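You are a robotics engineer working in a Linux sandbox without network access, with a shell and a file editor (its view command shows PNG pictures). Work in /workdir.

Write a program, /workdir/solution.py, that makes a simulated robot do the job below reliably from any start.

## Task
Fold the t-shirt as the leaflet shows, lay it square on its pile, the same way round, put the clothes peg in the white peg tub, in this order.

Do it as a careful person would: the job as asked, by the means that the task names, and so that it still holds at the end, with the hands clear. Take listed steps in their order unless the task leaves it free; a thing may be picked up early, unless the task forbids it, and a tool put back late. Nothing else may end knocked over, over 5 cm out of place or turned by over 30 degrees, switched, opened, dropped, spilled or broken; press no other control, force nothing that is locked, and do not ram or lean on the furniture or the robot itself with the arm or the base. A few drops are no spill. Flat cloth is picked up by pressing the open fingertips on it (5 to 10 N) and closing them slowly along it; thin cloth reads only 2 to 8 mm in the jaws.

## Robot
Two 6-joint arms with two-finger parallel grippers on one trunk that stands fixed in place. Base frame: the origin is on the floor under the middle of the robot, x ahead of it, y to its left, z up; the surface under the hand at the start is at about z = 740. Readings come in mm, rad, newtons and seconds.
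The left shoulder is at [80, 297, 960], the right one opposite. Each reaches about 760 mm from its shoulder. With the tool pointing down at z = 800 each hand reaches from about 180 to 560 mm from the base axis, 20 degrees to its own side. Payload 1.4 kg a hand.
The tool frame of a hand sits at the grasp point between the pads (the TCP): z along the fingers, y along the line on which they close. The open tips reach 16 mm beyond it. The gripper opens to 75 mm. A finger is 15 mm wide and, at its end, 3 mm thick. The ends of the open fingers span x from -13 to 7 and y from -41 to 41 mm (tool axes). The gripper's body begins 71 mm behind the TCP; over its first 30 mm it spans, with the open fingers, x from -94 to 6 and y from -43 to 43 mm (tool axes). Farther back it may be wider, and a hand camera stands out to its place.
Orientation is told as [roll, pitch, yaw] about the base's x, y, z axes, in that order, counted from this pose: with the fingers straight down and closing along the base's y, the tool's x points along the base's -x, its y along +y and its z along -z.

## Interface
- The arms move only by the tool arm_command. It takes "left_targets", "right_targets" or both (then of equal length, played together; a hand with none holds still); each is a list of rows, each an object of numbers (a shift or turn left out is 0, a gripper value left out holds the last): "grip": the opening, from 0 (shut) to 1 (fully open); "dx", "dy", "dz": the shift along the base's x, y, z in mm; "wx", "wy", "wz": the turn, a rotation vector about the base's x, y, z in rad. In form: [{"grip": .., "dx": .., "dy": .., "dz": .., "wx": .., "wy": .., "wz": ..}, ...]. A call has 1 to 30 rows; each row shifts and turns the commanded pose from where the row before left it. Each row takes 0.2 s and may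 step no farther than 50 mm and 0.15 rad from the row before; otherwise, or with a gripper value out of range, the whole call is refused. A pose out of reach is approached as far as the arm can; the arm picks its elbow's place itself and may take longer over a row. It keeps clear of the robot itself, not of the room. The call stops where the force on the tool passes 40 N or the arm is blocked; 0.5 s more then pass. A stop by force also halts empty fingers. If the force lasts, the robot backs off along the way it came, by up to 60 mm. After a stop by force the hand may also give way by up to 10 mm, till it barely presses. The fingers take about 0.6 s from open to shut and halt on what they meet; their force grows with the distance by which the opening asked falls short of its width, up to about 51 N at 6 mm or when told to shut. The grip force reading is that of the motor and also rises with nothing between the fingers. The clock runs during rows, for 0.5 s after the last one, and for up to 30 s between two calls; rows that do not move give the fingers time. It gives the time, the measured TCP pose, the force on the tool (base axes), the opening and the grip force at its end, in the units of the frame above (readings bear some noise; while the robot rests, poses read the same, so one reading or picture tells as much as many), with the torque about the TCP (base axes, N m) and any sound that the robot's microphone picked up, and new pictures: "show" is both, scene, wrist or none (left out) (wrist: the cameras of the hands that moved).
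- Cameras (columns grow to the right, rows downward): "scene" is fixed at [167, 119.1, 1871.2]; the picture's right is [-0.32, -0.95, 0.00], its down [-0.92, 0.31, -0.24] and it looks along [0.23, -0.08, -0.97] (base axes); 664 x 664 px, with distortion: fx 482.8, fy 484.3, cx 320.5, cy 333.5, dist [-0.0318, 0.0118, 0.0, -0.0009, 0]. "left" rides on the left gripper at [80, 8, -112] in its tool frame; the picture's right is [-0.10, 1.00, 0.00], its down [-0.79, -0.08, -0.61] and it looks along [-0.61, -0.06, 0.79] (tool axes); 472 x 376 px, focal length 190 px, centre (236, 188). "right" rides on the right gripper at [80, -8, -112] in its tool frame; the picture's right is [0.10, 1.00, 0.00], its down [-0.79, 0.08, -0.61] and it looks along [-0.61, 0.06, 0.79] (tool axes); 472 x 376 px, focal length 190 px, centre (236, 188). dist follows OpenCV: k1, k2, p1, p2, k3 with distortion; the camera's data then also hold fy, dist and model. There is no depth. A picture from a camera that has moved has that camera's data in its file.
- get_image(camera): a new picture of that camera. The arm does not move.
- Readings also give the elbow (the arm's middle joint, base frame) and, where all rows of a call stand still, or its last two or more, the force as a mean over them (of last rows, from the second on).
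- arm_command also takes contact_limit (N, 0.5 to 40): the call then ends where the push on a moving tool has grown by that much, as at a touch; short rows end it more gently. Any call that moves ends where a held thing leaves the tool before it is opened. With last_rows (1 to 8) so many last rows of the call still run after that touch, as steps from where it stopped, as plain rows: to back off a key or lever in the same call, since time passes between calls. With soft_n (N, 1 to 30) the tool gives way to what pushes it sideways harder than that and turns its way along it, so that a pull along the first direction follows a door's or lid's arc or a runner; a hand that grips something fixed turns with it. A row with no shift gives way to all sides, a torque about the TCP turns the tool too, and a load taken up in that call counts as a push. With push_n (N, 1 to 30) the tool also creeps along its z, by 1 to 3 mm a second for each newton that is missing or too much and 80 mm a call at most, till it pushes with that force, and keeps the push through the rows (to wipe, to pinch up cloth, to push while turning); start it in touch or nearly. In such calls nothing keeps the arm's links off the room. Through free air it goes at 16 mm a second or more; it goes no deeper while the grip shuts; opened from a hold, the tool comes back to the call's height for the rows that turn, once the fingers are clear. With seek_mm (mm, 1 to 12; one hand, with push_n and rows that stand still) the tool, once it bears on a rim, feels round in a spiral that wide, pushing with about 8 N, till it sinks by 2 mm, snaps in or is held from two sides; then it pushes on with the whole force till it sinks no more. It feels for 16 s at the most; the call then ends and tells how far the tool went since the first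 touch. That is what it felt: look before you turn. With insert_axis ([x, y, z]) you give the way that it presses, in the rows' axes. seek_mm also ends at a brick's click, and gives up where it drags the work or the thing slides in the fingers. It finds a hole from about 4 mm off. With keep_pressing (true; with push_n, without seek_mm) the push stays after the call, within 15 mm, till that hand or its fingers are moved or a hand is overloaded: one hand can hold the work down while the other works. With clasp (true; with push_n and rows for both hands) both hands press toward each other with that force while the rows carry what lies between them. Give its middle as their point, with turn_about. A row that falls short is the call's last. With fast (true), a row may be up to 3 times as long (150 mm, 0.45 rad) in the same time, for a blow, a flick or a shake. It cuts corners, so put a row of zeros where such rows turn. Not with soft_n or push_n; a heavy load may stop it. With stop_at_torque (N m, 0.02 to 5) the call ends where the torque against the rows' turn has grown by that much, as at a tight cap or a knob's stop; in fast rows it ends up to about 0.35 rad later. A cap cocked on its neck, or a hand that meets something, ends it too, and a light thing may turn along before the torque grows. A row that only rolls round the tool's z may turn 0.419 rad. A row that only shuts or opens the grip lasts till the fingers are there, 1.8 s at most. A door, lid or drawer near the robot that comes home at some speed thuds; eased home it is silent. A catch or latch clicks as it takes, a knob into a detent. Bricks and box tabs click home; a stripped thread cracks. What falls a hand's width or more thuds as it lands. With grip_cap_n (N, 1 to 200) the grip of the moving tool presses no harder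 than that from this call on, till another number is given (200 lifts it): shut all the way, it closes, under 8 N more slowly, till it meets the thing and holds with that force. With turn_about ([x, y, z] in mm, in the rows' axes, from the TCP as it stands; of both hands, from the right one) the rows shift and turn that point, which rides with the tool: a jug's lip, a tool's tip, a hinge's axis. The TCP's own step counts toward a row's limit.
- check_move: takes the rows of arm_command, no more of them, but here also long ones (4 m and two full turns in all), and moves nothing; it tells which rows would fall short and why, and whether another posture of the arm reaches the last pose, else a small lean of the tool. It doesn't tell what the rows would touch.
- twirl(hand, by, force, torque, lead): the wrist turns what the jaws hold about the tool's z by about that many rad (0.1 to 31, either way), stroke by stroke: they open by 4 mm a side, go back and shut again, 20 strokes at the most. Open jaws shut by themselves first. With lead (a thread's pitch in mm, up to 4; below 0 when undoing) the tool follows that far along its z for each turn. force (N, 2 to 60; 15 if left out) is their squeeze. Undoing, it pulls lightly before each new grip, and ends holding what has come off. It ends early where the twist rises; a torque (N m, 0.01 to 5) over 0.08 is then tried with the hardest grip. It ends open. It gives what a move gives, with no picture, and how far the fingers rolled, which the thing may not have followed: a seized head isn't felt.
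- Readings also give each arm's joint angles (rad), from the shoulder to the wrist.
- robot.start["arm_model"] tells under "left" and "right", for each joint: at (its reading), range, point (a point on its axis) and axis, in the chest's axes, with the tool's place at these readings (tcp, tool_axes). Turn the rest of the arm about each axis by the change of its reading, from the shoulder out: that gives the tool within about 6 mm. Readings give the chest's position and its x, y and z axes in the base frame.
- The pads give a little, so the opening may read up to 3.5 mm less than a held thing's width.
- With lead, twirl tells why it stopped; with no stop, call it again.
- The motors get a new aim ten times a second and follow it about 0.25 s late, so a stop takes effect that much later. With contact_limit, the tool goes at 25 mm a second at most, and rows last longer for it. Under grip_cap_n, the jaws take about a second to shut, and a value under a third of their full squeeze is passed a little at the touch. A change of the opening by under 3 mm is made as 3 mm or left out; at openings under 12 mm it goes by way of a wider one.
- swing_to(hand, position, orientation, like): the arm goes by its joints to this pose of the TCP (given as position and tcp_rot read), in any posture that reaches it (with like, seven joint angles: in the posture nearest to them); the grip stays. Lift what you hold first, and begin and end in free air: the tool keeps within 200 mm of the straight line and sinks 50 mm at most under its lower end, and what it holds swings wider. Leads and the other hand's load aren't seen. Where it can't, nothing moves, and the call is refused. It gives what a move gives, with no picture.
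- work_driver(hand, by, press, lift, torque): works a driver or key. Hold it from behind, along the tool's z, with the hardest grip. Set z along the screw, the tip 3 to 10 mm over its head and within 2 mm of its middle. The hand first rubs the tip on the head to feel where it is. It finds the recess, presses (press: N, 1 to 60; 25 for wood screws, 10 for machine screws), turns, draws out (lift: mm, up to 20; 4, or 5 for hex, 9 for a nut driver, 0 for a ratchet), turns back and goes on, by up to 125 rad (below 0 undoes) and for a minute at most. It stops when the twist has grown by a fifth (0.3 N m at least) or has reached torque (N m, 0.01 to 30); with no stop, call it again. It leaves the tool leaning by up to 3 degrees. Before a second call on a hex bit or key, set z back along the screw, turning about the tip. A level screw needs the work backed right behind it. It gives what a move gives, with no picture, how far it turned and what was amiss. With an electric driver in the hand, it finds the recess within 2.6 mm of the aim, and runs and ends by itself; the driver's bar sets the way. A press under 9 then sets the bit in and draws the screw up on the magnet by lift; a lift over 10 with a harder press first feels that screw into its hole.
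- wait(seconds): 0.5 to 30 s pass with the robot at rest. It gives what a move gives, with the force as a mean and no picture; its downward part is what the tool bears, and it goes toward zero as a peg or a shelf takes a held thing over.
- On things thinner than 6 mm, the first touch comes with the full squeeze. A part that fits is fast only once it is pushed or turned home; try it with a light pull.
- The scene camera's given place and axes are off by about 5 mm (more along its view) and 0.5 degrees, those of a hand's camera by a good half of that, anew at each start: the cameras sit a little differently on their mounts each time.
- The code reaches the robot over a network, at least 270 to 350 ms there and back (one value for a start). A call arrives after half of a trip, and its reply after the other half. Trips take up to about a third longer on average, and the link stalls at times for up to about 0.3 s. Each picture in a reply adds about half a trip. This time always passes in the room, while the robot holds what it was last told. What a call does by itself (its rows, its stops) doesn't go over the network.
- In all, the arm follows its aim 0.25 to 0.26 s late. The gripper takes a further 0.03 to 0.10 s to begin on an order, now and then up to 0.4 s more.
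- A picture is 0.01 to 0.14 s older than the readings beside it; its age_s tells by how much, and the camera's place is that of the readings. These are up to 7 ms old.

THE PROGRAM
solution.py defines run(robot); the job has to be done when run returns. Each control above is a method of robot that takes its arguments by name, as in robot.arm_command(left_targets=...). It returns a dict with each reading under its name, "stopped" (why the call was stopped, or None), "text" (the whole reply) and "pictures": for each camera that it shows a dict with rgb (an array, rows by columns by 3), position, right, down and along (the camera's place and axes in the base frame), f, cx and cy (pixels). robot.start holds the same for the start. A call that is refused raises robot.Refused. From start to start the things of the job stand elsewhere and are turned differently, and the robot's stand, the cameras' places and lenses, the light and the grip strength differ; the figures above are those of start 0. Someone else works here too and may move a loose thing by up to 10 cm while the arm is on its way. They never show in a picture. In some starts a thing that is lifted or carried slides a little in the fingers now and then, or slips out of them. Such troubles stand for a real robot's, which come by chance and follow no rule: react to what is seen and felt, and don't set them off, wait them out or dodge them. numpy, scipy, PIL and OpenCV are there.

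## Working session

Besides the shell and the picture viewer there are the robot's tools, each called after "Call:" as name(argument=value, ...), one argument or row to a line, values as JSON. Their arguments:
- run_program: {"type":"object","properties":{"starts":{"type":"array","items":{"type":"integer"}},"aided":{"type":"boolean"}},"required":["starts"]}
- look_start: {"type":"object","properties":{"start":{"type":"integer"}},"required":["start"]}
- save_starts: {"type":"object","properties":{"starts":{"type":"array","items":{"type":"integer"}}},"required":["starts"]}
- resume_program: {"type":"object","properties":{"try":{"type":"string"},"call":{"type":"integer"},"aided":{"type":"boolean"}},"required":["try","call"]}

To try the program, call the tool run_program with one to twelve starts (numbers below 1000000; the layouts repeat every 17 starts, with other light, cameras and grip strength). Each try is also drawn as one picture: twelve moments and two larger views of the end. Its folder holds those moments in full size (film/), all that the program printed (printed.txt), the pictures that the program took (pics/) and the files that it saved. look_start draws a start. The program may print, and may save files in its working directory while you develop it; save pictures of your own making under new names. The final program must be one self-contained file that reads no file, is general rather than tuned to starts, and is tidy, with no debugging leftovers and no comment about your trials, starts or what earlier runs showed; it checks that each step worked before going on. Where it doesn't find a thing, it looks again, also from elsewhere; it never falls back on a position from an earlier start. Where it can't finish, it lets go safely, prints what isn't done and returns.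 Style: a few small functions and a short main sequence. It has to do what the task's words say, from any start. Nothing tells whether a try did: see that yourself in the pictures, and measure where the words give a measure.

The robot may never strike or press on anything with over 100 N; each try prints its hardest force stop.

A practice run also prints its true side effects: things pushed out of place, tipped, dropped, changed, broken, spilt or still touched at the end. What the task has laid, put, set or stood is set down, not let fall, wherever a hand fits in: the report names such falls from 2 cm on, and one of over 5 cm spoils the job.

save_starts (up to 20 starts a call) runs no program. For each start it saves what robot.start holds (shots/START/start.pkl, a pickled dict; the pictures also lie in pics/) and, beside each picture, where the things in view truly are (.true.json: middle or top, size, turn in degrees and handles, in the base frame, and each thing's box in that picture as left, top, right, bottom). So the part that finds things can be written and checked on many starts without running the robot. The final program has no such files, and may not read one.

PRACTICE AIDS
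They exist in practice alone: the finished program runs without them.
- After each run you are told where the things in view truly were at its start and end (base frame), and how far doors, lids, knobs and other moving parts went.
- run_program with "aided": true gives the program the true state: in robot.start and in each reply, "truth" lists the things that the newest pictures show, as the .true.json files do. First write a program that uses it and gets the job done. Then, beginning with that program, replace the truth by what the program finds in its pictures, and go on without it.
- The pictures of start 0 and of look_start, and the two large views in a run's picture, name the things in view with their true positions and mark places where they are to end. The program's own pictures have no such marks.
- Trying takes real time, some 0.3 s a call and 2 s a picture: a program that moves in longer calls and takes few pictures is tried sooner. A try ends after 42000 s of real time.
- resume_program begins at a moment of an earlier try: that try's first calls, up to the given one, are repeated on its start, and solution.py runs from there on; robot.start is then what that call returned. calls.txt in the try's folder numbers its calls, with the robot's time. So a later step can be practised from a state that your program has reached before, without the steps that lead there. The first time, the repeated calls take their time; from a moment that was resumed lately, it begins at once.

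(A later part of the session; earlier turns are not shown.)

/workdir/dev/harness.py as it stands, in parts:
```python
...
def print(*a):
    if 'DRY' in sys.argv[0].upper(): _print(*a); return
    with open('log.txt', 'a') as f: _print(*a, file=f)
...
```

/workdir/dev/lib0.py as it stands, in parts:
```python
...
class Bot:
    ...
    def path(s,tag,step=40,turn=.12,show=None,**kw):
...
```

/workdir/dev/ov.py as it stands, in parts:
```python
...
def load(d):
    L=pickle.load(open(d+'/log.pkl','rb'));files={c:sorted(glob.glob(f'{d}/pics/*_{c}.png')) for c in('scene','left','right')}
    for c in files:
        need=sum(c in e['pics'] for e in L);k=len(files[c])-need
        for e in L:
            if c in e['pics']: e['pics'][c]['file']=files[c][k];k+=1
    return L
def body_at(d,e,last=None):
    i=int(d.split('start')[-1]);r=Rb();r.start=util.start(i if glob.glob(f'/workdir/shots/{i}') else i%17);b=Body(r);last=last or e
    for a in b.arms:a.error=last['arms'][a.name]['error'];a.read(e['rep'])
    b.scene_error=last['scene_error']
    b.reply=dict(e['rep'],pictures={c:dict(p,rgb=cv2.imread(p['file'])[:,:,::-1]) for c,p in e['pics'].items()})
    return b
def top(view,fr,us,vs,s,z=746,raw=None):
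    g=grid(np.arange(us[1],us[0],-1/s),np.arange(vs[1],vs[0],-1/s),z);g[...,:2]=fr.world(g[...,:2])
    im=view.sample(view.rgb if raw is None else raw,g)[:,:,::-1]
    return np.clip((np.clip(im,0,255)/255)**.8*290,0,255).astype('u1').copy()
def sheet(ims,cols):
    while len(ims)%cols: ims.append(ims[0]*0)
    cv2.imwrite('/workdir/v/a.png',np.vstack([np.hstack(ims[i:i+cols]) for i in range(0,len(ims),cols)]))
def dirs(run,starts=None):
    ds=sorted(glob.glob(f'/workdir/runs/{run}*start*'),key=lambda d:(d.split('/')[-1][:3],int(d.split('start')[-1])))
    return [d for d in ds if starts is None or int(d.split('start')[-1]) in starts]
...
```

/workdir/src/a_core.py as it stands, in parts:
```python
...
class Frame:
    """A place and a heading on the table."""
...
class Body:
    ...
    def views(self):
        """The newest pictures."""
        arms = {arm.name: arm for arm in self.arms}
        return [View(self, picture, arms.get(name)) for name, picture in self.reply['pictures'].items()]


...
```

Call:
run_program(
  starts=[0,1,2,3,5,6,7,8,9,10,11,12],
  aided=true,
)

```text
start 0: the program crashed; ended at 127 s after 42 calls; force stops 0; side effects: none; picture: runs/006_start0/film.png
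truly, at the start (base frame, mm): blue club t-shirt middle [434.0, 30.0, 742.0], its own corners (two of the hem, then the upper outer ends) [[174.0, -152.0, 742.0], [174.0, 212.0, 743.0], [561.0, 305.0, 743.0], [561.0, -245.0, 743.0]], the middle of its top edge [658.0, 30.0, 742.0], 100% lying open; clothes peg middle [428.0, -221.0, 748.0], turned 5.0 degrees; folded blue t-shirt middle [339.0, 411.0, 771.0], turned -88.0 degrees; folded blue t-shirt middle [350.0, 405.0, 750.0], turned -90.0 degrees; field tray middle [315.0, -397.0, 755.0], turned -90.0 degrees; peg tub middle [584.0, 408.0, 756.0], turned -105.0 degrees; landing cloth middle [547.0, -381.0, 769.0], its own corners [[525.0, -363.0, 767.0], [570.0, -483.0, 745.0], [479.0, -280.0, 766.0], [564.0, -322.0, 740.0]], 16% lying open; leaflet middle [758.0, 354.0, 873.0], turned -90.0 degrees
truly, at the end (base frame, mm): blue club t-shirt middle [431.0, 23.0, 747.0], its own corners (two of the hem, then the upper outer ends) [[188.0, -15.0, 757.0], [192.0, 50.0, 757.0], [573.0, 10.0, 758.0], [563.0, 57.0, 759.0]], the middle of its top edge [652.0, 28.0, 742.0], 55% lying open; clothes peg middle [428.0, -221.0, 748.0], turned 5.0 degrees; white peg tub top [584.0, 408.0, 744.0], turned -105.0 degrees; folded blue t-shirt middle [339.0, 411.0, 771.0], turned -88.0 degrees; folded blue t-shirt middle [350.0, 405.0, 750.0], turned -90.0 degrees; peg tub middle [584.0, 408.0, 756.0], turned -105.0 degrees; leaflet middle [758.0, 354.0, 873.0], turned -90.0 degrees
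Traceback (most recent call last):
  File "solution.py", line 703, in run
    stage(body, shirt, 0, 484)
    ~~~~~^^^^^^^^^^^^^^^^^^^^^
  File "solution.py", line 550, in stage
    body.robot.paint([frame.world([(u0, -w), (u1, -w), (u1, w), (u0, w)])])
    ~~~~~~~~~~~~~~~~^^^^^^^^^^^^^^^^^^^^^^^^^^^^^^^^^^^^^^^^^^^^^^^^^^^^^^^
TypeError: Robot.__getattr__.<locals>.call() takes 0 positional arguments but 1 was given

start 1: the program crashed; ended at 126 s after 42 calls; force stops 0; side effects: none; picture: runs/006_start1/film.png
truly, at the start (base frame, mm): blue club t-shirt middle [434.0, -70.0, 742.0], its own corners (two of the hem, then the upper outer ends) [[174.0, -252.0, 742.0], [174.0, 112.0, 743.0], [561.0, 205.0, 743.0], [561.0, -345.0, 743.0]], the middle of its top edge [658.0, -70.0, 742.0], 100% lying open; clothes peg middle [291.0, -291.0, 748.0], turned 9.0 degrees; white peg tub top [597.0, 289.0, 744.0], turned -90.0 degrees; folded blue t-shirt middle [363.0, 326.0, 771.0], turned -76.0 degrees; folded blue t-shirt middle [377.0, 328.0, 750.0], turned -79.0 degrees; field tray middle [315.0, -497.0, 755.0], turned -90.0 degrees
truly, at the end (base frame, mm): blue club t-shirt middle [433.0, -63.0, 747.0], its own corners (two of the hem, then the upper outer ends) [[190.0, -102.0, 757.0], [198.0, -44.0, 756.0], [564.0, -89.0, 758.0], [557.0, -18.0, 770.0]], the middle of its top edge [655.0, -56.0, 742.0], 55% lying open; white peg tub top [597.0, 289.0, 744.0], turned -90.0 degrees; folded blue t-shirt middle [363.0, 326.0, 771.0], turned -76.0 degrees; folded blue t-shirt middle [377.0, 328.0, 750.0], turned -79.0 degrees; peg tub middle [597.0, 289.0, 756.0], turned -90.0 degrees; leaflet middle [769.0, 240.0, 873.0],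 turned -94.0 degrees
Traceback (most recent call last):
  File "solution.py", line 703, in run
    stage(body, shirt, 0, 484)
    ~~~~~^^^^^^^^^^^^^^^^^^^^^
  File "solution.py", line 550, in stage
    body.robot.paint([frame.world([(u0, -w), (u1, -w), (u1, w), (u0, w)])])
    ~~~~~~~~~~~~~~~~^^^^^^^^^^^^^^^^^^^^^^^^^^^^^^^^^^^^^^^^^^^^^^^^^^^^^^^
TypeError: Robot.__getattr__.<locals>.call() takes 0 positional arguments but 1 was given

start 2: the program crashed; ended at 128 s after 44 calls; force stops 0; side effects: none; picture: runs/006_start2/film.png
truly, at the start (base frame, mm): blue club t-shirt middle [434.0, -20.0, 742.0], its own corners (two of the hem, then the upper outer ends) [[174.0, -202.0, 742.0], [174.0, 162.0, 743.0], [561.0, 255.0, 743.0], [561.0, -295.0, 743.0]], the middle of its top edge [658.0, -20.0, 742.0], 100% lying open; clothes peg middle [386.0, -232.0, 748.0], turned 17.0 degrees; white peg tub top [566.0, 408.0, 744.0], turned -66.0 degrees; field tray middle [315.0, -447.0, 755.0], turned -90.0 degrees; landing cloth middle [547.0, -431.0, 769.0], its own corners [[525.0, -413.0, 767.0], [570.0, -533.0, 745.0], [479.0, -330.0, 766.0], [564.0, -372.0, 740.0]], 16% lying open; folded blue t-shirt middle [323.0, 381.0, 771.0], turned -100.0 degrees; folded blue t-shirt middle [331.0, 365.0, 750.0], turned -102.0 degrees; peg tub middle [566.0, 408.0, 756.0], turned -66.0 degrees; leaflet middle [756.0, 326.0, 873.0], turned -88.0 degrees
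truly, at the end (base frame, mm): blue club t-shirt middle [449.0, -7.0, 746.0], its own corners (two of the hem, then the upper outer ends) [[221.0, -10.0, 756.0], [210.0, 27.0, 756.0], [569.0, -40.0, 754.0], [571.0, 44.0, 751.0]], the middle of its top edge [670.0, -14.0, 742.0], 55% lying open; white peg tub top [566.0, 408.0, 744.0], turned -66.0 degrees; folded blue t-shirt middle [323.0, 381.0, 771.0], turned -100.0 degrees; folded blue t-shirt middle [331.0, 365.0, 750.0], turned -102.0 degrees; leaflet middle [756.0, 326.0, 873.0], turned -88.0 degrees; peg tub middle [566.0, 408.0, 756.0], turned -66.0 degrees
Traceback (most recent call last):
  File "solution.py", line 703, in run
    stage(body, shirt, 0, 484)
    ~~~~~^^^^^^^^^^^^^^^^^^^^^
  File "solution.py", line 550, in stage
    body.robot.paint([frame.world([(u0, -w), (u1, -w), (u1, w), (u0, w)])])
    ~~~~~~~~~~~~~~~~^^^^^^^^^^^^^^^^^^^^^^^^^^^^^^^^^^^^^^^^^^^^^^^^^^^^^^^
TypeError: Robot.__getattr__.<locals>.call() takes 0 positional arguments but 1 was given

start 3: the program crashed; ended at 125 s after 43 calls; force stops 0; side effects: none; picture: runs/006_start3/film.png
truly, at the start (base frame, mm): blue club t-shirt middle [484.0, 80.0, 742.0], its own corners (two of the hem, then the upper outer ends) [[224.0, -102.0, 742.0], [224.0, 262.0, 743.0], [611.0, 355.0, 743.0], [611.0, -195.0, 743.0]], the middle of its top edge [708.0, 80.0, 742.0], 100% lying open; clothes peg middle [397.0, -182.0, 748.0], turned -24.0 degrees; white peg tub top [632.0, 454.0, 744.0], turned -82.0 degrees; folded blue t-shirt middle [375.0, 496.0, 771.0], turned -92.0 degrees; field tray middle [365.0, -347.0, 755.0], turned -90.0 degrees; folded blue t-shirt middle [384.0, 486.0, 750.0], turned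 -95.0 degrees; landing cloth middle [597.0, -331.0, 769.0], its own corners [[575.0, -313.0, 767.0], [620.0, -433.0, 745.0], [529.0, -230.0, 766.0], [614.0, -272.0, 740.0]], 16% lying open; peg tub middle [632.0, 454.0, 756.0], turned -82.0 degrees
truly, at the end (base frame, mm): blue club t-shirt middle [479.0, 82.0, 747.0], its own corners (two of the hem, then the upper outer ends) [[232.0, 35.0, 754.0], [247.0, 117.0, 756.0], [605.0, 38.0, 754.0], [603.0, 124.0, 756.0]], the middle of its top edge [700.0, 85.0, 742.0], 57% lying open; clothes peg middle [397.0, -182.0, 748.0], turned -24.0 degrees; white peg tub top [632.0, 454.0, 744.0], turned -82.0 degrees; folded blue t-shirt middle [375.0, 496.0, 771.0], turned -92.0 degrees; folded blue t-shirt middle [384.0, 486.0, 750.0], turned -95.0 degrees; peg tub middle [632.0, 454.0, 756.0], turned -82.0 degrees; leaflet middle [816.0, 418.0, 873.0], turned -88.0 degrees
Traceback (most recent call last):
  File "solution.py", line 703, in run
    stage(body, shirt, 0, 484)
    ~~~~~^^^^^^^^^^^^^^^^^^^^^
  File "solution.py", line 550, in stage
    body.robot.paint([frame.world([(u0, -w), (u1, -w), (u1, w), (u0, w)])])
    ~~~~~~~~~~~~~~~~^^^^^^^^^^^^^^^^^^^^^^^^^^^^^^^^^^^^^^^^^^^^^^^^^^^^^^^
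TypeError: Robot.__getattr__.<locals>.call() takes 0 positional arguments but 1 was given

start 5: the program crashed; ended at 127 s after 44 calls; force stops 0; side effects: none; picture: runs/006_start5/film.png
truly, at the start (base frame, mm): blue club t-shirt middle [434.0, 30.0, 742.0], its own corners (two of the hem, then the upper outer ends) [[174.0, -152.0, 742.0], [174.0, 212.0, 743.0], [561.0, 305.0, 743.0], [561.0, -245.0, 743.0]], the middle of its top edge [658.0, 30.0, 742.0], 100% lying open; clothes peg middle [405.0, -200.0, 748.0], turned -17.0 degrees; white peg tub top [559.0, 431.0, 744.0], turned -118.0 degrees; folded blue t-shirt middle [316.0, 416.0, 771.0], turned -93.0 degrees; folded blue t-shirt middle [325.0, 405.0, 750.0], turned -95.0 degrees; peg tub middle [559.0, 431.0, 756.0], turned -118.0 degrees; field tray middle [315.0, -397.0, 755.0], turned -90.0 degrees
truly, at the end (base frame, mm): blue club t-shirt middle [429.0, 30.0, 746.0], its own corners (two of the hem, then the upper outer ends) [[190.0, 0.0, 756.0], [191.0, 51.0, 750.0], [544.0, -23.0, 751.0], [557.0, 74.0, 755.0]], the middle of its top edge [649.0, 34.0, 742.0], 56% lying open; clothes peg middle [405.0, -200.0, 748.0], turned -17.0 degrees; white peg tub top [559.0, 431.0, 744.0], turned -118.0 degrees; folded blue t-shirt middle [316.0, 416.0, 771.0], turned -93.0 degrees; folded blue t-shirt middle [325.0, 405.0, 750.0], turned -95.0 degrees; leaflet middle [783.0, 324.0, 873.0], turned -89.0 degrees; peg tub middle [559.0, 431.0, 756.0], turned -118.0 degrees
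Traceback (most recent call last):
  File "solution.py", line 703, in run
    stage(body, shirt, 0, 484)
    ~~~~~^^^^^^^^^^^^^^^^^^^^^
  File "solution.py", line 550, in stage
    body.robot.paint([frame.world([(u0, -w), (u1, -w), (u1, w), (u0, w)])])
    ~~~~~~~~~~~~~~~~^^^^^^^^^^^^^^^^^^^^^^^^^^^^^^^^^^^^^^^^^^^^^^^^^^^^^^^
TypeError: Robot.__getattr__.<locals>.call() takes 0 positional arguments but 1 was given

start 6: the program crashed; ended at 127 s after 43 calls; force stops 0; side effects: none; picture: runs/006_start6/film.png
truly, at the start (base frame, mm): blue club t-shirt middle [434.0, 80.0, 742.0], its own corners (two of the hem, then the upper outer ends) [[174.0, -102.0, 742.0], [174.0, 262.0, 743.0], [561.0, 355.0, 743.0], [561.0, -195.0, 743.0]], the middle of its top edge [658.0, 80.0, 742.0], 100% lying open; clothes peg middle [346.0, -184.0, 748.0], turned 1.0 degrees; white peg tub top [533.0, 503.0, 744.0], turned -107.0 degrees; folded blue t-shirt middle [309.0, 500.0, 771.0], turned -88.0 degrees; folded blue t-shirt middle [319.0, 494.0, 750.0], turned -90.0 degrees; field tray middle [315.0, -347.0, 755.0], turned -90.0 degrees; peg tub middle [533.0, 503.0, 756.0], turned -107.0 degrees; landing cloth middle [547.0, -331.0, 769.0], its own corners [[525.0, -313.0, 767.0], [570.0, -433.0, 745.0], [479.0, -230.0, 766.0], [564.0, -272.0, 740.0]], 16% lying open
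truly, at the end (base frame, mm): blue club t-shirt middle [429.0, 99.0, 745.0], its own corners (two of the hem, then the upper outer ends) [[198.0, 51.0, 754.0], [191.0, 116.0, 758.0], [527.0, 334.0, 743.0], [551.0, 112.0, 752.0]], the middle of its top edge [652.0, 82.0, 742.0], 70% lying open; clothes peg middle [346.0, -184.0, 748.0], turned 1.0 degrees; white peg tub top [533.0, 503.0, 744.0], turned -107.0 degrees; folded blue t-shirt middle [309.0, 500.0, 771.0], turned -88.0 degrees; folded blue t-shirt middle [319.0, 494.0, 750.0], turned -90.0 degrees; leaflet middle [754.0, 432.0, 873.0], turned -90.0 degrees; peg tub middle [533.0, 503.0, 756.0], turned -107.0 degrees
  return _methods._mean(a, axis=axis, dtype=dtype,
  ret = ret.dtype.type(ret / rcount)
Traceback (most recent call last):
  File "solution.py", line 703, in run
    stage(body, shirt, 0, 484)
    ~~~~~^^^^^^^^^^^^^^^^^^^^^
  File "solution.py", line 550, in stage
    body.robot.paint([frame.world([(u0, -w), (u1, -w), (u1, w), (u0, w)])])
    ~~~~~~~~~~~~~~~~^^^^^^^^^^^^^^^^^^^^^^^^^^^^^^^^^^^^^^^^^^^^^^^^^^^^^^^
TypeError: Robot.__getattr__.<locals>.call() takes 0 positional arguments but 1 was given

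start 7: the program crashed; ended at 122 s after 43 calls; force stops 0; side effects: none; picture: runs/006_start7/film.png
truly, at the start (base frame, mm): blue club t-shirt middle [434.0, -120.0, 742.0], its own corners (two of the hem, then the upper outer ends) [[174.0, -302.0, 742.0], [174.0, 62.0, 743.0], [561.0, 155.0, 743.0], [561.0, -395.0, 743.0]], the middle of its top edge [658.0, -120.0, 742.0], 100% lying open; clothes peg middle [346.0, -375.0, 748.0], turned -15.0 degrees; white peg tub top [602.0, 287.0, 744.0], turned -93.0 degrees; folded blue t-shirt middle [374.0, 308.0, 771.0], turned -89.0 degrees; folded blue t-shirt middle [383.0, 301.0, 750.0], turned -91.0 degrees; field tray middle [315.0, -547.0, 755.0], turned -90.0 degrees; landing cloth middle [547.0, -531.0, 769.0], its own corners [[525.0, -513.0, 767.0], [570.0, -633.0, 745.0], [479.0, -430.0, 766.0], [564.0, -472.0, 740.0]], 16% lying open
truly, at the end (base frame, mm): blue club t-shirt middle [427.0, -114.0, 747.0], its own corners (two of the hem, then the upper outer ends) [[178.0, -144.0, 746.0], [191.0, -94.0, 760.0], [551.0, -155.0, 755.0], [560.0, -66.0, 757.0]], the middle of its top edge [647.0, -114.0, 742.0], 54% lying open; clothes peg middle [346.0, -375.0, 748.0], turned -15.0 degrees; white peg tub top [602.0, 287.0, 744.0], turned -93.0 degrees; folded blue t-shirt middle [374.0, 308.0, 771.0], turned -89.0 degrees; folded blue t-shirt middle [383.0, 301.0, 750.0], turned -91.0 degrees; leaflet middle [764.0, 193.0, 873.0], turned -91.0 degrees; peg tub middle [602.0, 287.0, 756.0], turned -93.0 degrees
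Traceback (most recent call last):
  File "solution.py", line 703, in run
    stage(body, shirt, 0, 484)
    ~~~~~^^^^^^^^^^^^^^^^^^^^^
  File "solution.py", line 550, in stage
    body.robot.paint([frame.world([(u0, -w), (u1, -w), (u1, w), (u0, w)])])
    ~~~~~~~~~~~~~~~~^^^^^^^^^^^^^^^^^^^^^^^^^^^^^^^^^^^^^^^^^^^^^^^^^^^^^^^
TypeError: Robot.__getattr__.<locals>.call() takes 0 positional arguments but 1 was given

start 8: the program crashed; ended at 122 s after 42 calls; force stops 0; side effects: none; picture: runs/006_start8/film.png
truly, at the start (base frame, mm): blue club t-shirt middle [434.0, -70.0, 742.0], its own corners (two of the hem, then the upper outer ends) [[174.0, -252.0, 742.0], [174.0, 112.0, 743.0], [561.0, 205.0, 743.0], [561.0, -345.0, 743.0]], the middle of its top edge [658.0, -70.0, 742.0], 100% lying open; clothes peg middle [333.0, -308.0, 748.0], turned 8.0 degrees; white peg tub top [597.0, 306.0, 744.0], turned -83.0 degrees; folded blue t-shirt middle [383.0, 349.0, 771.0], turned -88.0 degrees; folded blue t-shirt middle [392.0, 342.0, 750.0], turned -91.0 degrees; field tray middle [315.0, -497.0, 755.0], turned -90.0 degrees; landing cloth middle [547.0, -481.0, 769.0], its own corners [[525.0, -463.0, 767.0], [570.0, -583.0, 745.0], [479.0, -380.0, 766.0], [564.0, -422.0, 740.0]], 16% lying open; peg tub middle [597.0, 306.0, 756.0], turned -83.0 degrees
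truly, at the end (base frame, mm): blue club t-shirt middle [455.0, -43.0, 746.0], its own corners (two of the hem, then the upper outer ends) [[214.0, -90.0, 758.0], [209.0, -38.0, 756.0], [581.0, -66.0, 754.0], [574.0, 17.0, 751.0]], the middle of its top edge [675.0, -26.0, 742.0], 56% lying open; clothes peg middle [333.0, -308.0, 748.0], turned 8.0 degrees; white peg tub top [597.0, 306.0, 744.0], turned -83.0 degrees; peg tub middle [597.0, 306.0, 756.0], turned -83.0 degrees; folded blue t-shirt middle [383.0, 349.0, 771.0], turned -88.0 degrees; folded blue t-shirt middle [392.0, 342.0, 750.0], turned -91.0 degrees; leaflet middle [781.0, 265.0, 873.0], turned -90.0 degrees
Traceback (most recent call last):
  File "solution.py", line 703, in run
    stage(body, shirt, 0, 484)
    ~~~~~^^^^^^^^^^^^^^^^^^^^^
  File "solution.py", line 550, in stage
    body.robot.paint([frame.world([(u0, -w), (u1, -w), (u1, w), (u0, w)])])
    ~~~~~~~~~~~~~~~~^^^^^^^^^^^^^^^^^^^^^^^^^^^^^^^^^^^^^^^^^^^^^^^^^^^^^^^
TypeError: Robot.__getattr__.<locals>.call() takes 0 positional arguments but 1 was given

start 9: the program crashed; ended at 123 s after 42 calls; force stops 0; side effects: none; picture: runs/006_start9/film.png
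truly, at the start (base frame, mm): blue club t-shirt middle [434.0, -70.0, 742.0], its own corners (two of the hem, then the upper outer ends) [[174.0, -252.0, 742.0], [174.0, 112.0, 743.0], [561.0, 205.0, 743.0], [561.0, -345.0, 743.0]], the middle of its top edge [658.0, -70.0, 742.0], 100% lying open; clothes peg middle [323.0, -333.0, 748.0], turned -2.0 degrees; white peg tub top [588.0, 283.0, 744.0], turned -96.0 degrees; folded blue t-shirt middle [369.0, 339.0, 771.0], turned -84.0 degrees; folded blue t-shirt middle [383.0, 336.0, 750.0], turned -87.0 degrees; peg tub middle [588.0, 283.0, 756.0], turned -96.0 degrees; field tray middle [315.0, -497.0, 755.0], turned -90.0 degrees
truly, at the end (base frame, mm): blue club t-shirt middle [425.0, -67.0, 747.0], its own corners (two of the hem, then the upper outer ends) [[182.0, -96.0, 756.0], [188.0, -32.0, 758.0], [552.0, -115.0, 751.0], [551.0, -21.0, 762.0]], the middle of its top edge [644.0, -73.0, 742.0], 54% lying open; white peg tub top [588.0, 283.0, 744.0], turned -96.0 degrees; folded blue t-shirt middle [369.0, 339.0, 771.0], turned -84.0 degrees; peg tub middle [588.0, 283.0, 756.0], turned -96.0 degrees; folded blue t-shirt middle [383.0, 336.0, 750.0], turned -87.0 degrees; leaflet middle [769.0, 256.0, 873.0], turned -88.0 degrees
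Traceback (most recent call last):
  File "solution.py", line 703, in run
    stage(body, shirt, 0, 484)
    ~~~~~^^^^^^^^^^^^^^^^^^^^^
  File "solution.py", line 550, in stage
    body.robot.paint([frame.world([(u0, -w), (u1, -w), (u1, w), (u0, w)])])
    ~~~~~~~~~~~~~~~~^^^^^^^^^^^^^^^^^^^^^^^^^^^^^^^^^^^^^^^^^^^^^^^^^^^^^^^
TypeError: Robot.__getattr__.<locals>.call() takes 0 positional arguments but 1 was given

start 10: the program crashed; ended at 124 s after 42 calls; force stops 0; side effects: none; picture: runs/006_start10/film.png
truly, at the start (base frame, mm): blue club t-shirt middle [434.0, 30.0, 742.0], its own corners (two of the hem, then the upper outer ends) [[174.0, -152.0, 742.0], [174.0, 212.0, 743.0], [561.0, 305.0, 743.0], [561.0, -245.0, 743.0]], the middle of its top edge [658.0, 30.0, 742.0], 100% lying open; clothes peg middle [322.0, -224.0, 748.0], turned 3.0 degrees; white peg tub top [562.0, 449.0, 744.0], turned -59.0 degrees; folded blue t-shirt middle [319.0, 402.0, 771.0], turned -86.0 degrees; folded blue t-shirt middle [333.0, 398.0, 750.0], turned -88.0 degrees; field tray middle [315.0, -397.0, 755.0], turned -90.0 degrees; landing cloth middle [547.0, -381.0, 769.0], its own corners [[525.0, -363.0, 767.0], [570.0, -483.0, 745.0], [479.0, -280.0, 766.0], [564.0, -322.0, 740.0]], 16% lying open; peg tub middle [562.0, 449.0, 756.0], turned -59.0 degrees
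truly, at the end (base frame, mm): blue club t-shirt middle [434.0, 33.0, 746.0], its own corners (two of the hem, then the upper outer ends) [[186.0, 4.0, 757.0], [194.0, 53.0, 756.0], [555.0, -12.0, 753.0], [553.0, 85.0, 756.0]], the middle of its top edge [656.0, 31.0, 742.0], 56% lying open; clothes peg middle [322.0, -224.0, 748.0], turned 3.0 degrees; white peg tub top [562.0, 449.0, 744.0], turned -59.0 degrees; folded blue t-shirt middle [319.0, 402.0, 771.0], turned -86.0 degrees; folded blue t-shirt middle [333.0, 398.0, 750.0], turned -88.0 degrees; leaflet middle [775.0, 362.0, 873.0], turned -86.0 degrees; peg tub middle [562.0, 449.0, 756.0], turned -59.0 degrees
Traceback (most recent call last):
  File "solution.py", line 703, in run
    stage(body, shirt, 0, 484)
    ~~~~~^^^^^^^^^^^^^^^^^^^^^
  File "solution.py", line 550, in stage
    body.robot.paint([frame.world([(u0, -w), (u1, -w), (u1, w), (u0, w)])])
    ~~~~~~~~~~~~~~~~^^^^^^^^^^^^^^^^^^^^^^^^^^^^^^^^^^^^^^^^^^^^^^^^^^^^^^^
TypeError: Robot.__getattr__.<locals>.call() takes 0 positional arguments but 1 was given

start 11: the program crashed; ended at 125 s after 42 calls; force stops 0; side effects: none; picture: runs/006_start11/film.png
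truly, at the start (base frame, mm): blue club t-shirt middle [434.0, -20.0, 742.0], its own corners (two of the hem, then the upper outer ends) [[174.0, -202.0, 742.0], [174.0, 162.0, 743.0], [561.0, 255.0, 743.0], [561.0, -295.0, 743.0]], the middle of its top edge [658.0, -20.0, 742.0], 100% lying open; clothes peg middle [399.0, -231.0, 748.0], turned -13.0 degrees; white peg tub top [587.0, 365.0, 744.0], turned -90.0 degrees; folded blue t-shirt middle [378.0, 400.0, 771.0], turned -88.0 degrees; folded blue t-shirt middle [388.0, 393.0, 750.0], turned -91.0 degrees; field tray middle [315.0, -447.0, 755.0], turned -90.0 degrees; landing cloth middle [547.0, -431.0, 769.0], its own corners [[525.0, -413.0, 767.0], [570.0, -533.0, 745.0], [479.0, -330.0, 766.0], [564.0, -372.0, 740.0]], 16% lying open; peg tub middle [587.0, 365.0, 756.0], turned -90.0 degrees
truly, at the end (base frame, mm): blue club t-shirt middle [428.0, -21.0, 747.0], its own corners (two of the hem, then the upper outer ends) [[183.0, -55.0, 755.0], [191.0, 4.0, 753.0], [548.0, -62.0, 757.0], [540.0, 18.0, 756.0]], the middle of its top edge [649.0, -21.0, 742.0], 54% lying open; clothes peg middle [399.0, -231.0, 748.0], turned -13.0 degrees; white peg tub top [587.0, 365.0, 744.0], turned -90.0 degrees; folded blue t-shirt middle [378.0, 400.0, 771.0], turned -88.0 degrees; folded blue t-shirt middle [388.0, 393.0, 750.0], turned -91.0 degrees; peg tub middle [587.0, 365.0, 756.0], turned -90.0 degrees; leaflet middle [759.0, 335.0, 873.0], turned -85.0 degrees
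Traceback (most recent call last):
  File "solution.py", line 703, in run
    stage(body, shirt, 0, 484)
    ~~~~~^^^^^^^^^^^^^^^^^^^^^
  File "solution.py", line 550, in stage
    body.robot.paint([frame.world([(u0, -w), (u1, -w), (u1, w), (u0, w)])])
    ~~~~~~~~~~~~~~~~^^^^^^^^^^^^^^^^^^^^^^^^^^^^^^^^^^^^^^^^^^^^^^^^^^^^^^^
TypeError: Robot.__getattr__.<locals>.call() takes 0 positional arguments but 1 was given

start 12: the program crashed; ended at 122 s after 42 calls; force stops 0; side effects: none; picture: runs/006_start12/film.png
truly, at the start (base frame, mm): blue club t-shirt middle [434.0, -120.0, 742.0], its own corners (two of the hem, then the upper outer ends) [[174.0, -302.0, 742.0], [174.0, 62.0, 743.0], [561.0, 155.0, 743.0], [561.0, -395.0, 743.0]], the middle of its top edge [658.0, -120.0, 742.0], 100% lying open; clothes peg middle [305.0, -345.0, 748.0], turned 8.0 degrees; white peg tub top [605.0, 261.0, 744.0], turned -87.0 degrees; folded blue t-shirt middle [360.0, 295.0, 771.0], turned -82.0 degrees; folded blue t-shirt middle [373.0, 295.0, 750.0], turned -84.0 degrees; field tray middle [315.0, -547.0, 755.0], turned -90.0 degrees; landing cloth middle [547.0, -531.0, 769.0], its own corners [[525.0, -513.0, 767.0], [570.0, -633.0, 745.0], [479.0, -430.0, 766.0], [564.0, -472.0, 740.0]], 16% lying open
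truly, at the end (base frame, mm): blue club t-shirt middle [430.0, -110.0, 747.0], its own corners (two of the hem, then the upper outer ends) [[185.0, -136.0, 753.0], [194.0, -78.0, 756.0], [562.0, -144.0, 757.0], [557.0, -55.0, 768.0]], the middle of its top edge [648.0, -126.0, 742.0], 54% lying open; white peg tub top [605.0, 261.0, 744.0], turned -87.0 degrees; folded blue t-shirt middle [360.0, 295.0, 771.0], turned -82.0 degrees; folded blue t-shirt middle [373.0, 295.0, 750.0], turned -84.0 degrees; peg tub middle [605.0, 261.0, 756.0], turned -87.0 degrees; leaflet middle [778.0, 230.0, 873.0], turned -88.0 degrees
Traceback (most recent call last):
  File "solution.py", line 703, in run
    stage(body, shirt, 0, 484)
    ~~~~~^^^^^^^^^^^^^^^^^^^^^
  File "solution.py", line 550, in stage
    body.robot.paint([frame.world([(u0, -w), (u1, -w), (u1, w), (u0, w)])])
    ~~~~~~~~~~~~~~~~^^^^^^^^^^^^^^^^^^^^^^^^^^^^^^^^^^^^^^^^^^^^^^^^^^^^^^^
TypeError: Robot.__getattr__.<locals>.call() takes 0 positional arguments but 1 was given
```

```bash
cd /workdir; cat dev/ov.py; for s in 0 1 2 3 5 6 7 8 9 10 11 12; do echo "== $s"; grep -E "^(refit|   sleeve|    !!)" runs/006_start$s/log.txt | cut -c1-170; grep -E "pinch" runs/006_start$s/log.txt | sed -e 's/T=[0-9]* //' | cut -c1-140; done
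```

```text
"ov.py RUN step cols scale [starts]: top-down scene views in the shirt frame, for each start of a round; step = index among scene pictures of parked arms"
import sys,glob,pickle,cv2,numpy as np
sys.path.insert(0,'/workdir/src');sys.path.insert(0,'/workdir/dev')
from a_core import *
import util
class Rb:pass
def load(d):
    L=pickle.load(open(d+'/log.pkl','rb'));files={c:sorted(glob.glob(f'{d}/pics/*_{c}.png')) for c in('scene','left','right')}
    for c in files:
        need=sum(c in e['pics'] for e in L);k=len(files[c])-need
        for e in L:
            if c in e['pics']: e['pics'][c]['file']=files[c][k];k+=1
    return L
def body_at(d,e,last=None):
    i=int(d.split('start')[-1]);r=Rb();r.start=util.start(i if glob.glob(f'/workdir/shots/{i}') else i%17);b=Body(r);last=last or e
    for a in b.arms:a.error=last['arms'][a.name]['error'];a.read(e['rep'])
    b.scene_error=last['scene_error']
    b.reply=dict(e['rep'],pictures={c:dict(p,rgb=cv2.imread(p['file'])[:,:,::-1]) for c,p in e['pics'].items()})
    return b
def top(view,fr,us,vs,s,z=746,raw=None):
    g=grid(np.arange(us[1],us[0],-1/s),np.arange(vs[1],vs[0],-1/s),z);g[...,:2]=fr.world(g[...,:2])
    im=view.sample(view.rgb if raw is None else raw,g)[:,:,::-1]
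    return np.clip((np.clip(im,0,255)/255)**.8*290,0,255).astype('u1').copy()
def sheet(ims,cols):
    while len(ims)%cols: ims.append(ims[0]*0)
    cv2.imwrite('/workdir/v/a.png',np.vstack([np.hstack(ims[i:i+cols]) for i in range(0,len(ims),cols)]))
def dirs(run,starts=None):
    ds=sorted(glob.glob(f'/workdir/runs/{run}*start*'),key=lambda d:(d.split('/')[-1][:3],int(d.split('start')[-1])))
    return [d for d in ds if starts is None or int(d.split('start')[-1]) in starts]
if __name__=='__main__':
    run,steps,cols,s=sys.argv[1],[int(x) for x in sys.argv[2].split(',')],int(sys.argv[3]),float(sys.argv[4]);ims=[]
    vs=eval(sys.argv[6]) if len(sys.argv)>6 else (-220,220)
    for d in dirs(run,eval(sys.argv[5]) if len(sys.argv)>5 else None):
        L=load(d);E=[e for e in L if 'shirt' in e.get('notes',{})];fr=Frame(*E[0]['notes']['shirt'])
        for k in steps:
            e=E[min(k,len(E)-1)];b=body_at(d,e);v=[v for v in b.views() if v.arm is None][0]
            im=top(v,fr,(-30,520),vs,s,raw=b.reply['pictures']['scene']['rgb'])
            for y in(-104,104):
                for u in range(0,500,20):cv2.circle(im,(int((vs[1]-y)*s),int((520-u)*s)),1,(0,0,255),-1)
            cv2.putText(im,d.split('start')[-1]+':'+str(k),(3,18),0,.6,(0,0,255),2);ims.append(im)
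    sheet(ims,cols)
== 0
   sleeve [340.5 259.1] 14 1.0
refit [162.   34.1] -0.5959124866184112 1.0 left edge [103.9 108.5  97.1  89.5  83.4]
   sleeve [ 354.4 -274.5] -7 1.0
 14 pinch     t=43.1 l tip [216.5 178.1 742. ] miss [7.6 1.5 0. ] F [-3.6, 5.0, 3.9] w 3.8 11.9 
 22 pinch     t=64.5 l tip [499.8 250.4 740. ] miss [-6.8  5.  -2. ] F [-9.5, 2.9, 6.9] w 3.0 50.9 
 32 pinch     t=96.4 r tip [ 203.4 -124.1  746.2] miss [-2.  -7.8  4.2] F [-3.7, -5.8, 6.8] w 4.2 12.8 
 40 pinch     t=117.9 r tip [ 504.2 -208.9  741.9] miss [-7.2 -5.8 -0.1] F [-9.5, -4.6, 9.4] w 1.9 50.9 
== 1
   sleeve [345.5 267.5] 10 1.0
refit [160.9 -60.7] -1.5083653223415758 1.0 left edge [ 99.4 102.7 101.2 104.4 105.4]
   sleeve [ 351.4 -266.5] -10 1.0
 14 pinch     t=42.8 l tip [226.7  82.5 740.1] miss [ 3.6  6.1 -1.9] F [-4.7, 4.8, 4.2] w 3.5 14.7 
 22 pinch     t=64.0 l tip [502.9 153.8 737.5] miss [-5.4  2.3 -4.5] F [-8.4, 5.4, 6.1] w 2.9 8.9 
 32 pinch     t=95.7 r tip [ 212.6 -217.3  744.3] miss [-4.3 -5.1  2.3] F [-3.1, -4.2, 7.3] w 3.2 41.7 
 40 pinch     t=117.7 r tip [ 496.2 -300.4  744.4] miss [-9.1 -5.1  2.4] F [-6.4, -1.2, 7.6] w 2.9 54.2 
== 2
   sleeve [347.2 264.3] 11 1.0
refit [172.3  -6.3] -3.356983251584575 0.9794319294809011 left edge [107.1 116.6 109.  104.3 104.6]
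   sleeve [ 337.3 -272.9] -12 1.0
 14 pinch     t=42.3 l tip [211.1 133.8 741.8] miss [-1.9  6.7 -0.2] F [-3.5, 4.7, 5.6] w 4.0 11.5 
 22 pinch     t=63.4 l tip [516.8 209.4 744.6] miss [-5.8  2.2  2.6] F [-9.0, 2.6, 12.4] w 2.9 53.3 
 34 pinch     t=97.8 r tip [ 200.5 -166.4  746.5] miss [-8.  -7.7  4.5] F [-0.8, -3.6, 8.6] w 4.6 7.9 
 42 pinch     t=119.3 r tip [ 495.7 -268.2  743.4] miss [-7.2 -3.3  1.4] F [-9.6, -1.8, 12.9] w 4.9 8.9 
== 3
   sleeve [350.4 270.5] 10 0.7276595744680852
refit [221.3  89.3] -0.2281916822566183 0.9666993143976493 left edge [113.2 106.6 100.5 101.  100.7]
   sleeve [ 345.4 -272.5] -10 0.7148936170212766
 14 pinch     t=41.3 l tip [257.  233.7 743.1] miss [-1.1  3.3  1.1] F [-4.5, 3.3, 5.6] w 3.4 15.2 
 22 pinch     t=61.9 l tip [571.3 318.9 746.6] miss [-5.9  7.9  4.6] F [-12.7, 1.6, 10.2] w 3.7 14.6 
 33 pinch     t=95.7 r tip [249.3 -70.5 739.2] miss [-1.5 -9.7 -2.8] F [-4.4, -5.8, 5.2] w 3.7 13.5 
 41 pinch     t=116.6 r tip [ 555.1 -149.3  739. ] miss [-10.   -5.8  -3. ] F [-9.7, -5.4, 10.0] w 3.7 13.6 
== 5
   sleeve [344.6 265.5] 10 1.0
refit [170.7  37.4] 0.14756342085683682 0.9951028403525954 left edge [100.8 106.6 100.  101.6  99.5]
   sleeve [ 340.4 -270.3] -10 0.7914893617021277
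 14 pinch     t=41.8 l tip [240.2 180.3 739. ] miss [ 8.5  3.9 -3. ] F [-4.5, 4.5, 4.3] w 2.9 58.9 
 22 pinch     t=62.8 l tip [501.2 256.1 739. ] miss [-9.2  7.8 -3. ] F [-10.3, 2.9, 8.2] w 3.2 59.4 
 32 pinch     t=94.3 r tip [ 225.7 -117.7  748.8] miss [-5.4 -9.3  6.8] F [-2.5, -5.0, 8.8] w 4.0 21.1 
 42 pinch     t=118.1 r tip [ 502.3 -184.6  745.3] miss [-3.7 -3.2  3.3] F [-9.5, -4.1, 11.4] w 3.4 23.8 
== 6
   sleeve [345.1 267.1] 10 1.0
refit [168.9  85.8] -0.285671900938852 1.0 left edge [ 99.5 119.  136.1   nan   nan]
   sleeve [ 345.3 -266.4] -10 0.9914893617021276
 14 pinch     t=42.0 l tip [214.1 233.4 744. ] miss [-1.7  5.4  2. ] F [-3.2, 4.1, 7.1] w 3.3 8.4 
 22 pinch     t=63.0 l tip [506.8 313.1 744.9] miss [-11.5   8.8   2.9] F [-10.5, 2.5, 9.2] w 0.0 40.7 
 33 pinch     t=96.6 r tip [211.2 -68.2 746.7] miss [-1.9 -7.8  4.7] F [-3.2, -4.7, 7.2] w 3.3 7.6 
 41 pinch     t=118.0 r tip [ 506.6 -145.2  740. ] miss [-8.3 -6.9 -2. ] F [-8.3, -4.9, 10.2] w 2.2 53.3 
== 7
   sleeve [338.7 263.5] 12 0.9659574468085106
refit [ 161.2 -105.3] -1.0331519823811346 1.0 left edge [ 96.6 108.5 102.  100.4 102.8]
   sleeve [ 345.1 -268. ] -10 1.0
 15 pinch     t=42.2 l tip [210.5  41.7 738.4] miss [-2.5 11.3 -3.6] F [-2.7, 5.6, 6.7] w 2.9 9.1 
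 23 pinch     t=62.7 l tip [510.6 112.  736.5] miss [-6.7  3.9 -5.5] F [-8.3, 6.0, 8.3] w 2.2 53.9 
 33 pinch     t=93.3 r tip [ 197.7 -260.   743.4] miss [-5.8 -3.9  1.4] F [-2.5, -2.8, 6.0] w 4.0 21.5 
 41 pinch     t=113.4 r tip [ 501.  -349.9  744. ] miss [-10.7  -7.6   2. ] F [-11.0, -0.7, 9.7] w 5.4 7.3 
== 8
   sleeve [343.9 261.1] 13 1.0
refit [172.1 -63.2] -0.2960607405622728 0.9990205680705191 left edge [106.9 113.6 111.7 110.5 111.8]
   sleeve [ 330.2 -253.6] -15 0.9787234042553191
 14 pinch     t=41.4 l tip [235.5  88.2 738.6] miss [ 4.1  6.  -3.4] F [-4.0, 4.9, 3.9] w 4.1 16.6 
 22 pinch     t=62.1 l tip [506.4 159.6 738.5] miss [-6.8  2.9 -3.5] F [-8.1, 4.7, 9.1] w 2.0 55.8 
 32 pinch     t=93.0 r tip [ 226.1 -218.2  748.2] miss [-5.3 -4.7  6.2] F [-3.5, -3.7, 9.4] w 3.9 21.0 
 40 pinch     t=113.7 r tip [ 493.6 -285.5  747.5] miss [-7.6 -5.3  5.5] F [-9.1, -3.4, 13.5] w 2.9 10.1 
== 9
   sleeve [333.8 259. ] 15 1.0
refit [160.2 -57.2] -1.0193710089706065 1.0 left edge [108.6 102.4  97.   99.1  99.6]
   sleeve [ 343.6 -265.5] -12 0.9744680851063829
 14 pinch     t=41.5 l tip [210.6  92.7 743. ] miss [-4.1  9.3  1. ] F [-2.7, 5.0, 7.1] w 2.2 59.8 
 22 pinch     t=62.6 l tip [491.6 145.  739.3] miss [-7.9  6.3 -2.7] F [-7.8, 5.0, 8.7] w 2.0 60.1 
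 32 pinch     t=93.3 r tip [ 209.6 -215.3  739.9] miss [ 7.2 -3.3 -2.1] F [-4.3, -2.9, 4.5] w 3.0 60.2 
 40 pinch     t=113.8 r tip [ 482.7 -290.3  739. ] miss [-10.6  -9.6  -3. ] F [-10.7, -2.3, 7.3] w 2.2 59.9 
== 10
   sleeve [343.3 261.6] 13 1.0
refit [174.   39.2] -1.1029017479054122 1.0 left edge [103.7 112.8 107.9 106.7 103.8]
   sleeve [ 336.3 -262.5] -14 0.9702127659574468
 14 pinch     t=41.4 l tip [250.5 181.  742.1] miss [0.  1.3 0.1] F [-4.0, 4.9, 6.4] w 3.9 17.4 
 22 pinch     t=62.2 l tip [515.3 254.  742.7] miss [-5.1  4.3  0.7] F [-10.1, 3.0, 9.6] w 4.7 6.7 
 32 pinch     t=93.7 r tip [ 242.6 -119.8  742.3] miss [-3.6 -7.6  0.3] F [-3.1, -4.6, 6.4] w 4.3 13.7 
 40 pinch     t=115.0 r tip [ 499.7 -194.   739.9] miss [-8.2 -5.2 -2.1] F [-7.8, -5.0, 7.7] w 4.2 9.8 
== 11
   sleeve [341.7 262.6] 13 0.9872340425531915
refit [158.1  -9.3] -1.318617950210662 0.8942213516160626 left edge [105.9 104.1  99.5  96.8  98.4]
   sleeve [ 346.8 -267.6] -11 0.9914893617021276
 14 pinch     t=41.6 l tip [205. 135. 745.] miss [-4.6  6.7  3. ] F [-2.9, 4.1, 7.3] w 4.3 9.4 
 22 pinch     t=63.3 l tip [504.5 210.3 739.9] miss [-7.7  2.1 -2.1] F [-9.0, 3.7, 8.7] w 3.5 21.3 
 32 pinch     t=95.2 r tip [ 199.2 -165.6  741.9] miss [-0.4 -5.3 -0.1] F [-4.6, -4.5, 6.1] w 3.9 17.5 
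 40 pinch     t=116.1 r tip [ 494.9 -259.1  740.1] miss [-8.8 -5.5 -1.9] F [-9.9, -2.2, 9.0] w 2.7 25.1 
== 12
   sleeve [339.5 266.1] 12 0.9914893617021276
refit [ 168.4 -104.4] -1.2418133847775572 0.9177277179236043 left edge [110.7 111.8 104.9 106.4 108.8]
   sleeve [ 340.4 -268.3] -12 0.9914893617021276
 14 pinch     t=41.6 l tip [229.   41.6 747.1] miss [-5.3 12.7  5.1] F [-3.4, 6.0, 9.5] w 4.2 12.6 
 22 pinch     t=62.0 l tip [512.4 108.9 744.5] miss [-4.9  3.6  2.5] F [-9.2, 6.0, 11.1] w 4.6 6.6 
 32 pinch     t=93.4 r tip [ 224.4 -254.2  744.4] miss [-0.9 -2.5  2.4] F [-3.7, -3.1, 5.9] w 3.2 10.5 
 40 pinch     t=114.1 r tip [ 498.6 -342.4  743.1] miss [-8.9 -6.2  1.1] F [-10.5, -0.2, 8.2] w 3.4 58.0 
```

```bash
cd /workdir; ls runs/006_start0/film runs/006_start0/pics | head -70; python -c "
import cv2,glob
for f in sorted(glob.glob('runs/006_start0/film/*'))[-3:]: print(f, cv2.imread(f).shape if f.endswith(('png','jpg')) else '')"; cat runs/006_start0/calls.txt | tail -5 | cut -c1-200
```

```text
runs/006_start0/film:
00_0s.png
01_14s.png
02_27s.png
03_31s.png
04_43s.png
05_57s.png
06_70s.png
07_84s.png
08_96s.png
09_103s.png
10_118s.png
11_127s.png

runs/006_start0/pics:
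000_left.json
000_left.png
000_right.json
000_right.png
000_scene.json
000_scene.png
001_left.json
001_left.png
001_right.json
001_right.png
002_left.json
002_left.png
002_right.json
002_right.png
004_left.json
004_left.png
004_right.json
004_right.png
005_left.json
005_left.png
005_right.json
005_right.png
007_left.json
007_left.png
007_right.json
007_right.png
008_left.json
008_left.png
008_right.json
008_right.png
010_left.json
010_left.png
010_right.json
010_right.png
011_left.json
011_left.png
011_right.json
011_right.png
013_scene.json
013_scene.png
021_left.json
021_left.png
024_left.json
024_left.png
032_left.json
032_left.png
035_left.json
035_left.png
035_right.json
035_right.png
037_left.json
037_left.png
037_right.json
037_right.png
038_scene.json
runs/006_start0/film/09_103s.png (400, 640, 3)
runs/006_start0/film/10_118s.png (400, 640, 3)
runs/006_start0/film/11_127s.png (400, 640, 3)
38 112.5 s arm_command
39 114.1 s arm_command
40 117.9 s arm_command
41 123.6 s arm_command
42 126.5 s arm_command
```

View /workdir/runs/006_start10/film.png

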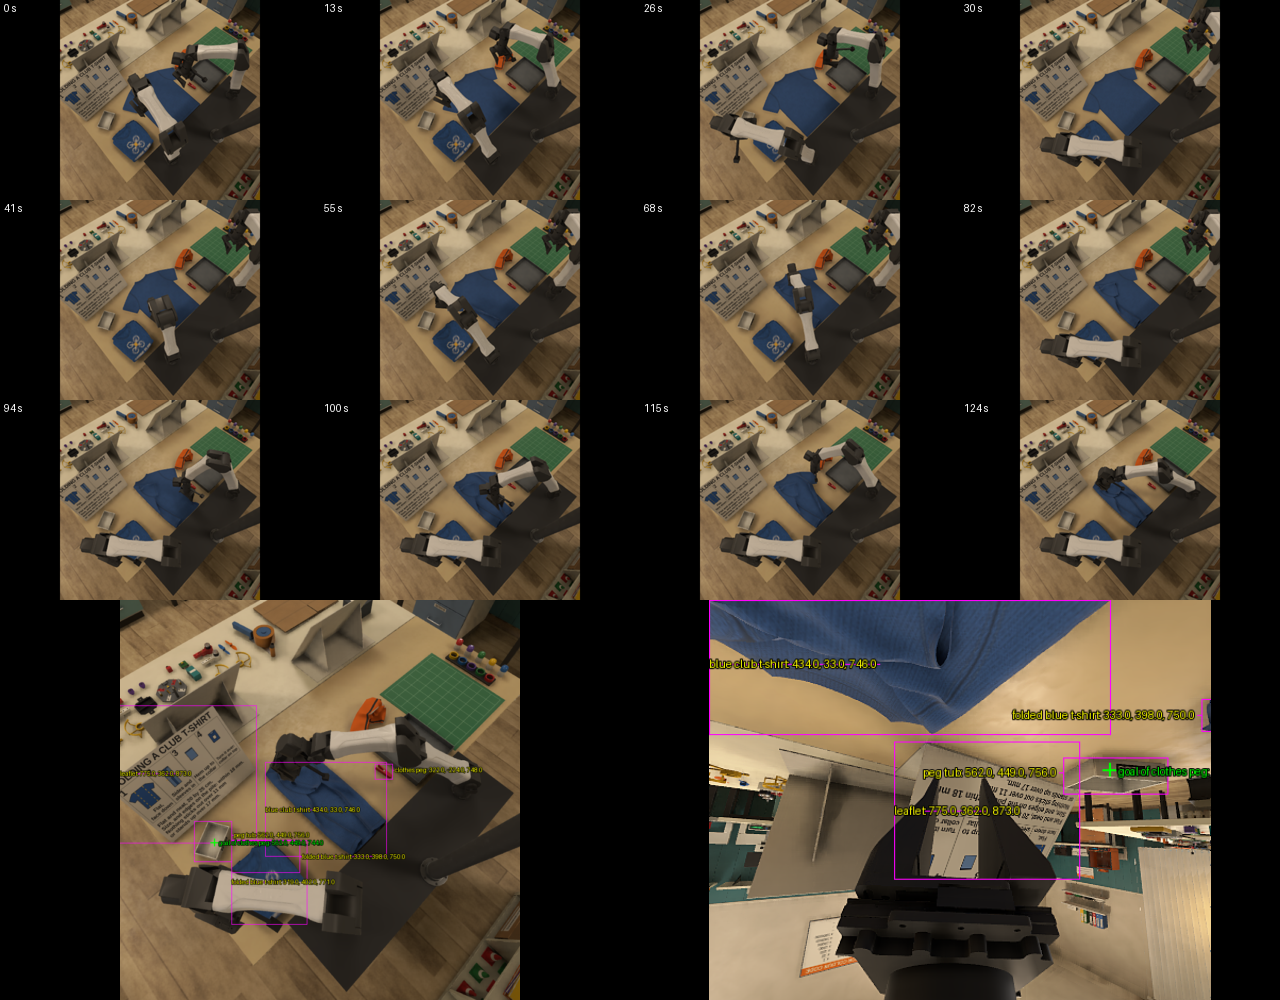

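```bash
cd /workdir; python dev/ov.py 006 1 6 0.62 "None" "(-200,180)"; cp v/a.png v/b.png; cat > /tmp/e.py <<'E'
import sys;sys.path.insert(0,'/workdir/dev')
from ov import *
ims=[]
for d in dirs('006'):
    L=load(d);E=[e for e in L if 'shirt' in e.get('notes',{})];fr=Frame(*E[0]['notes']['shirt'])
    e=E[-1];b=body_at(d,e);v=[v for v in b.views() if v.arm is None][0]
    f=sorted(glob.glob(d+'/film/*'))[-1];im=cv2.imread(f)[:,120:520];H=v.rgb.shape
    if H[0]!=H[1]:
        im=cv2.imread(f);s=min(640/H[1],400/H[0]);w,h=int(H[1]*s),int(H[0]*s);im=im[(400-h)//2:(400-h)//2+h,(640-w)//2:(640-w)//2+w]
    raw=cv2.resize(im,H[1::-1],interpolation=cv2.INTER_CUBIC)[:,:,::-1]
    s=.62;vs=(-190,190);im=top(v,fr,(-30,520),vs,s,raw=raw)
    for y in(-104,104):
        for u in range(0,500,20):cv2.circle(im,(int((vs[1]-y)*s),int((520-u)*s)),1,(0,0,255),-1)
    cv2.putText(im,d.split('start')[-1],(3,18),0,.6,(0,0,255),2);ims.append(im)
sheet(ims,6)
E
python /tmp/e.py
```

```text
(no output)
```

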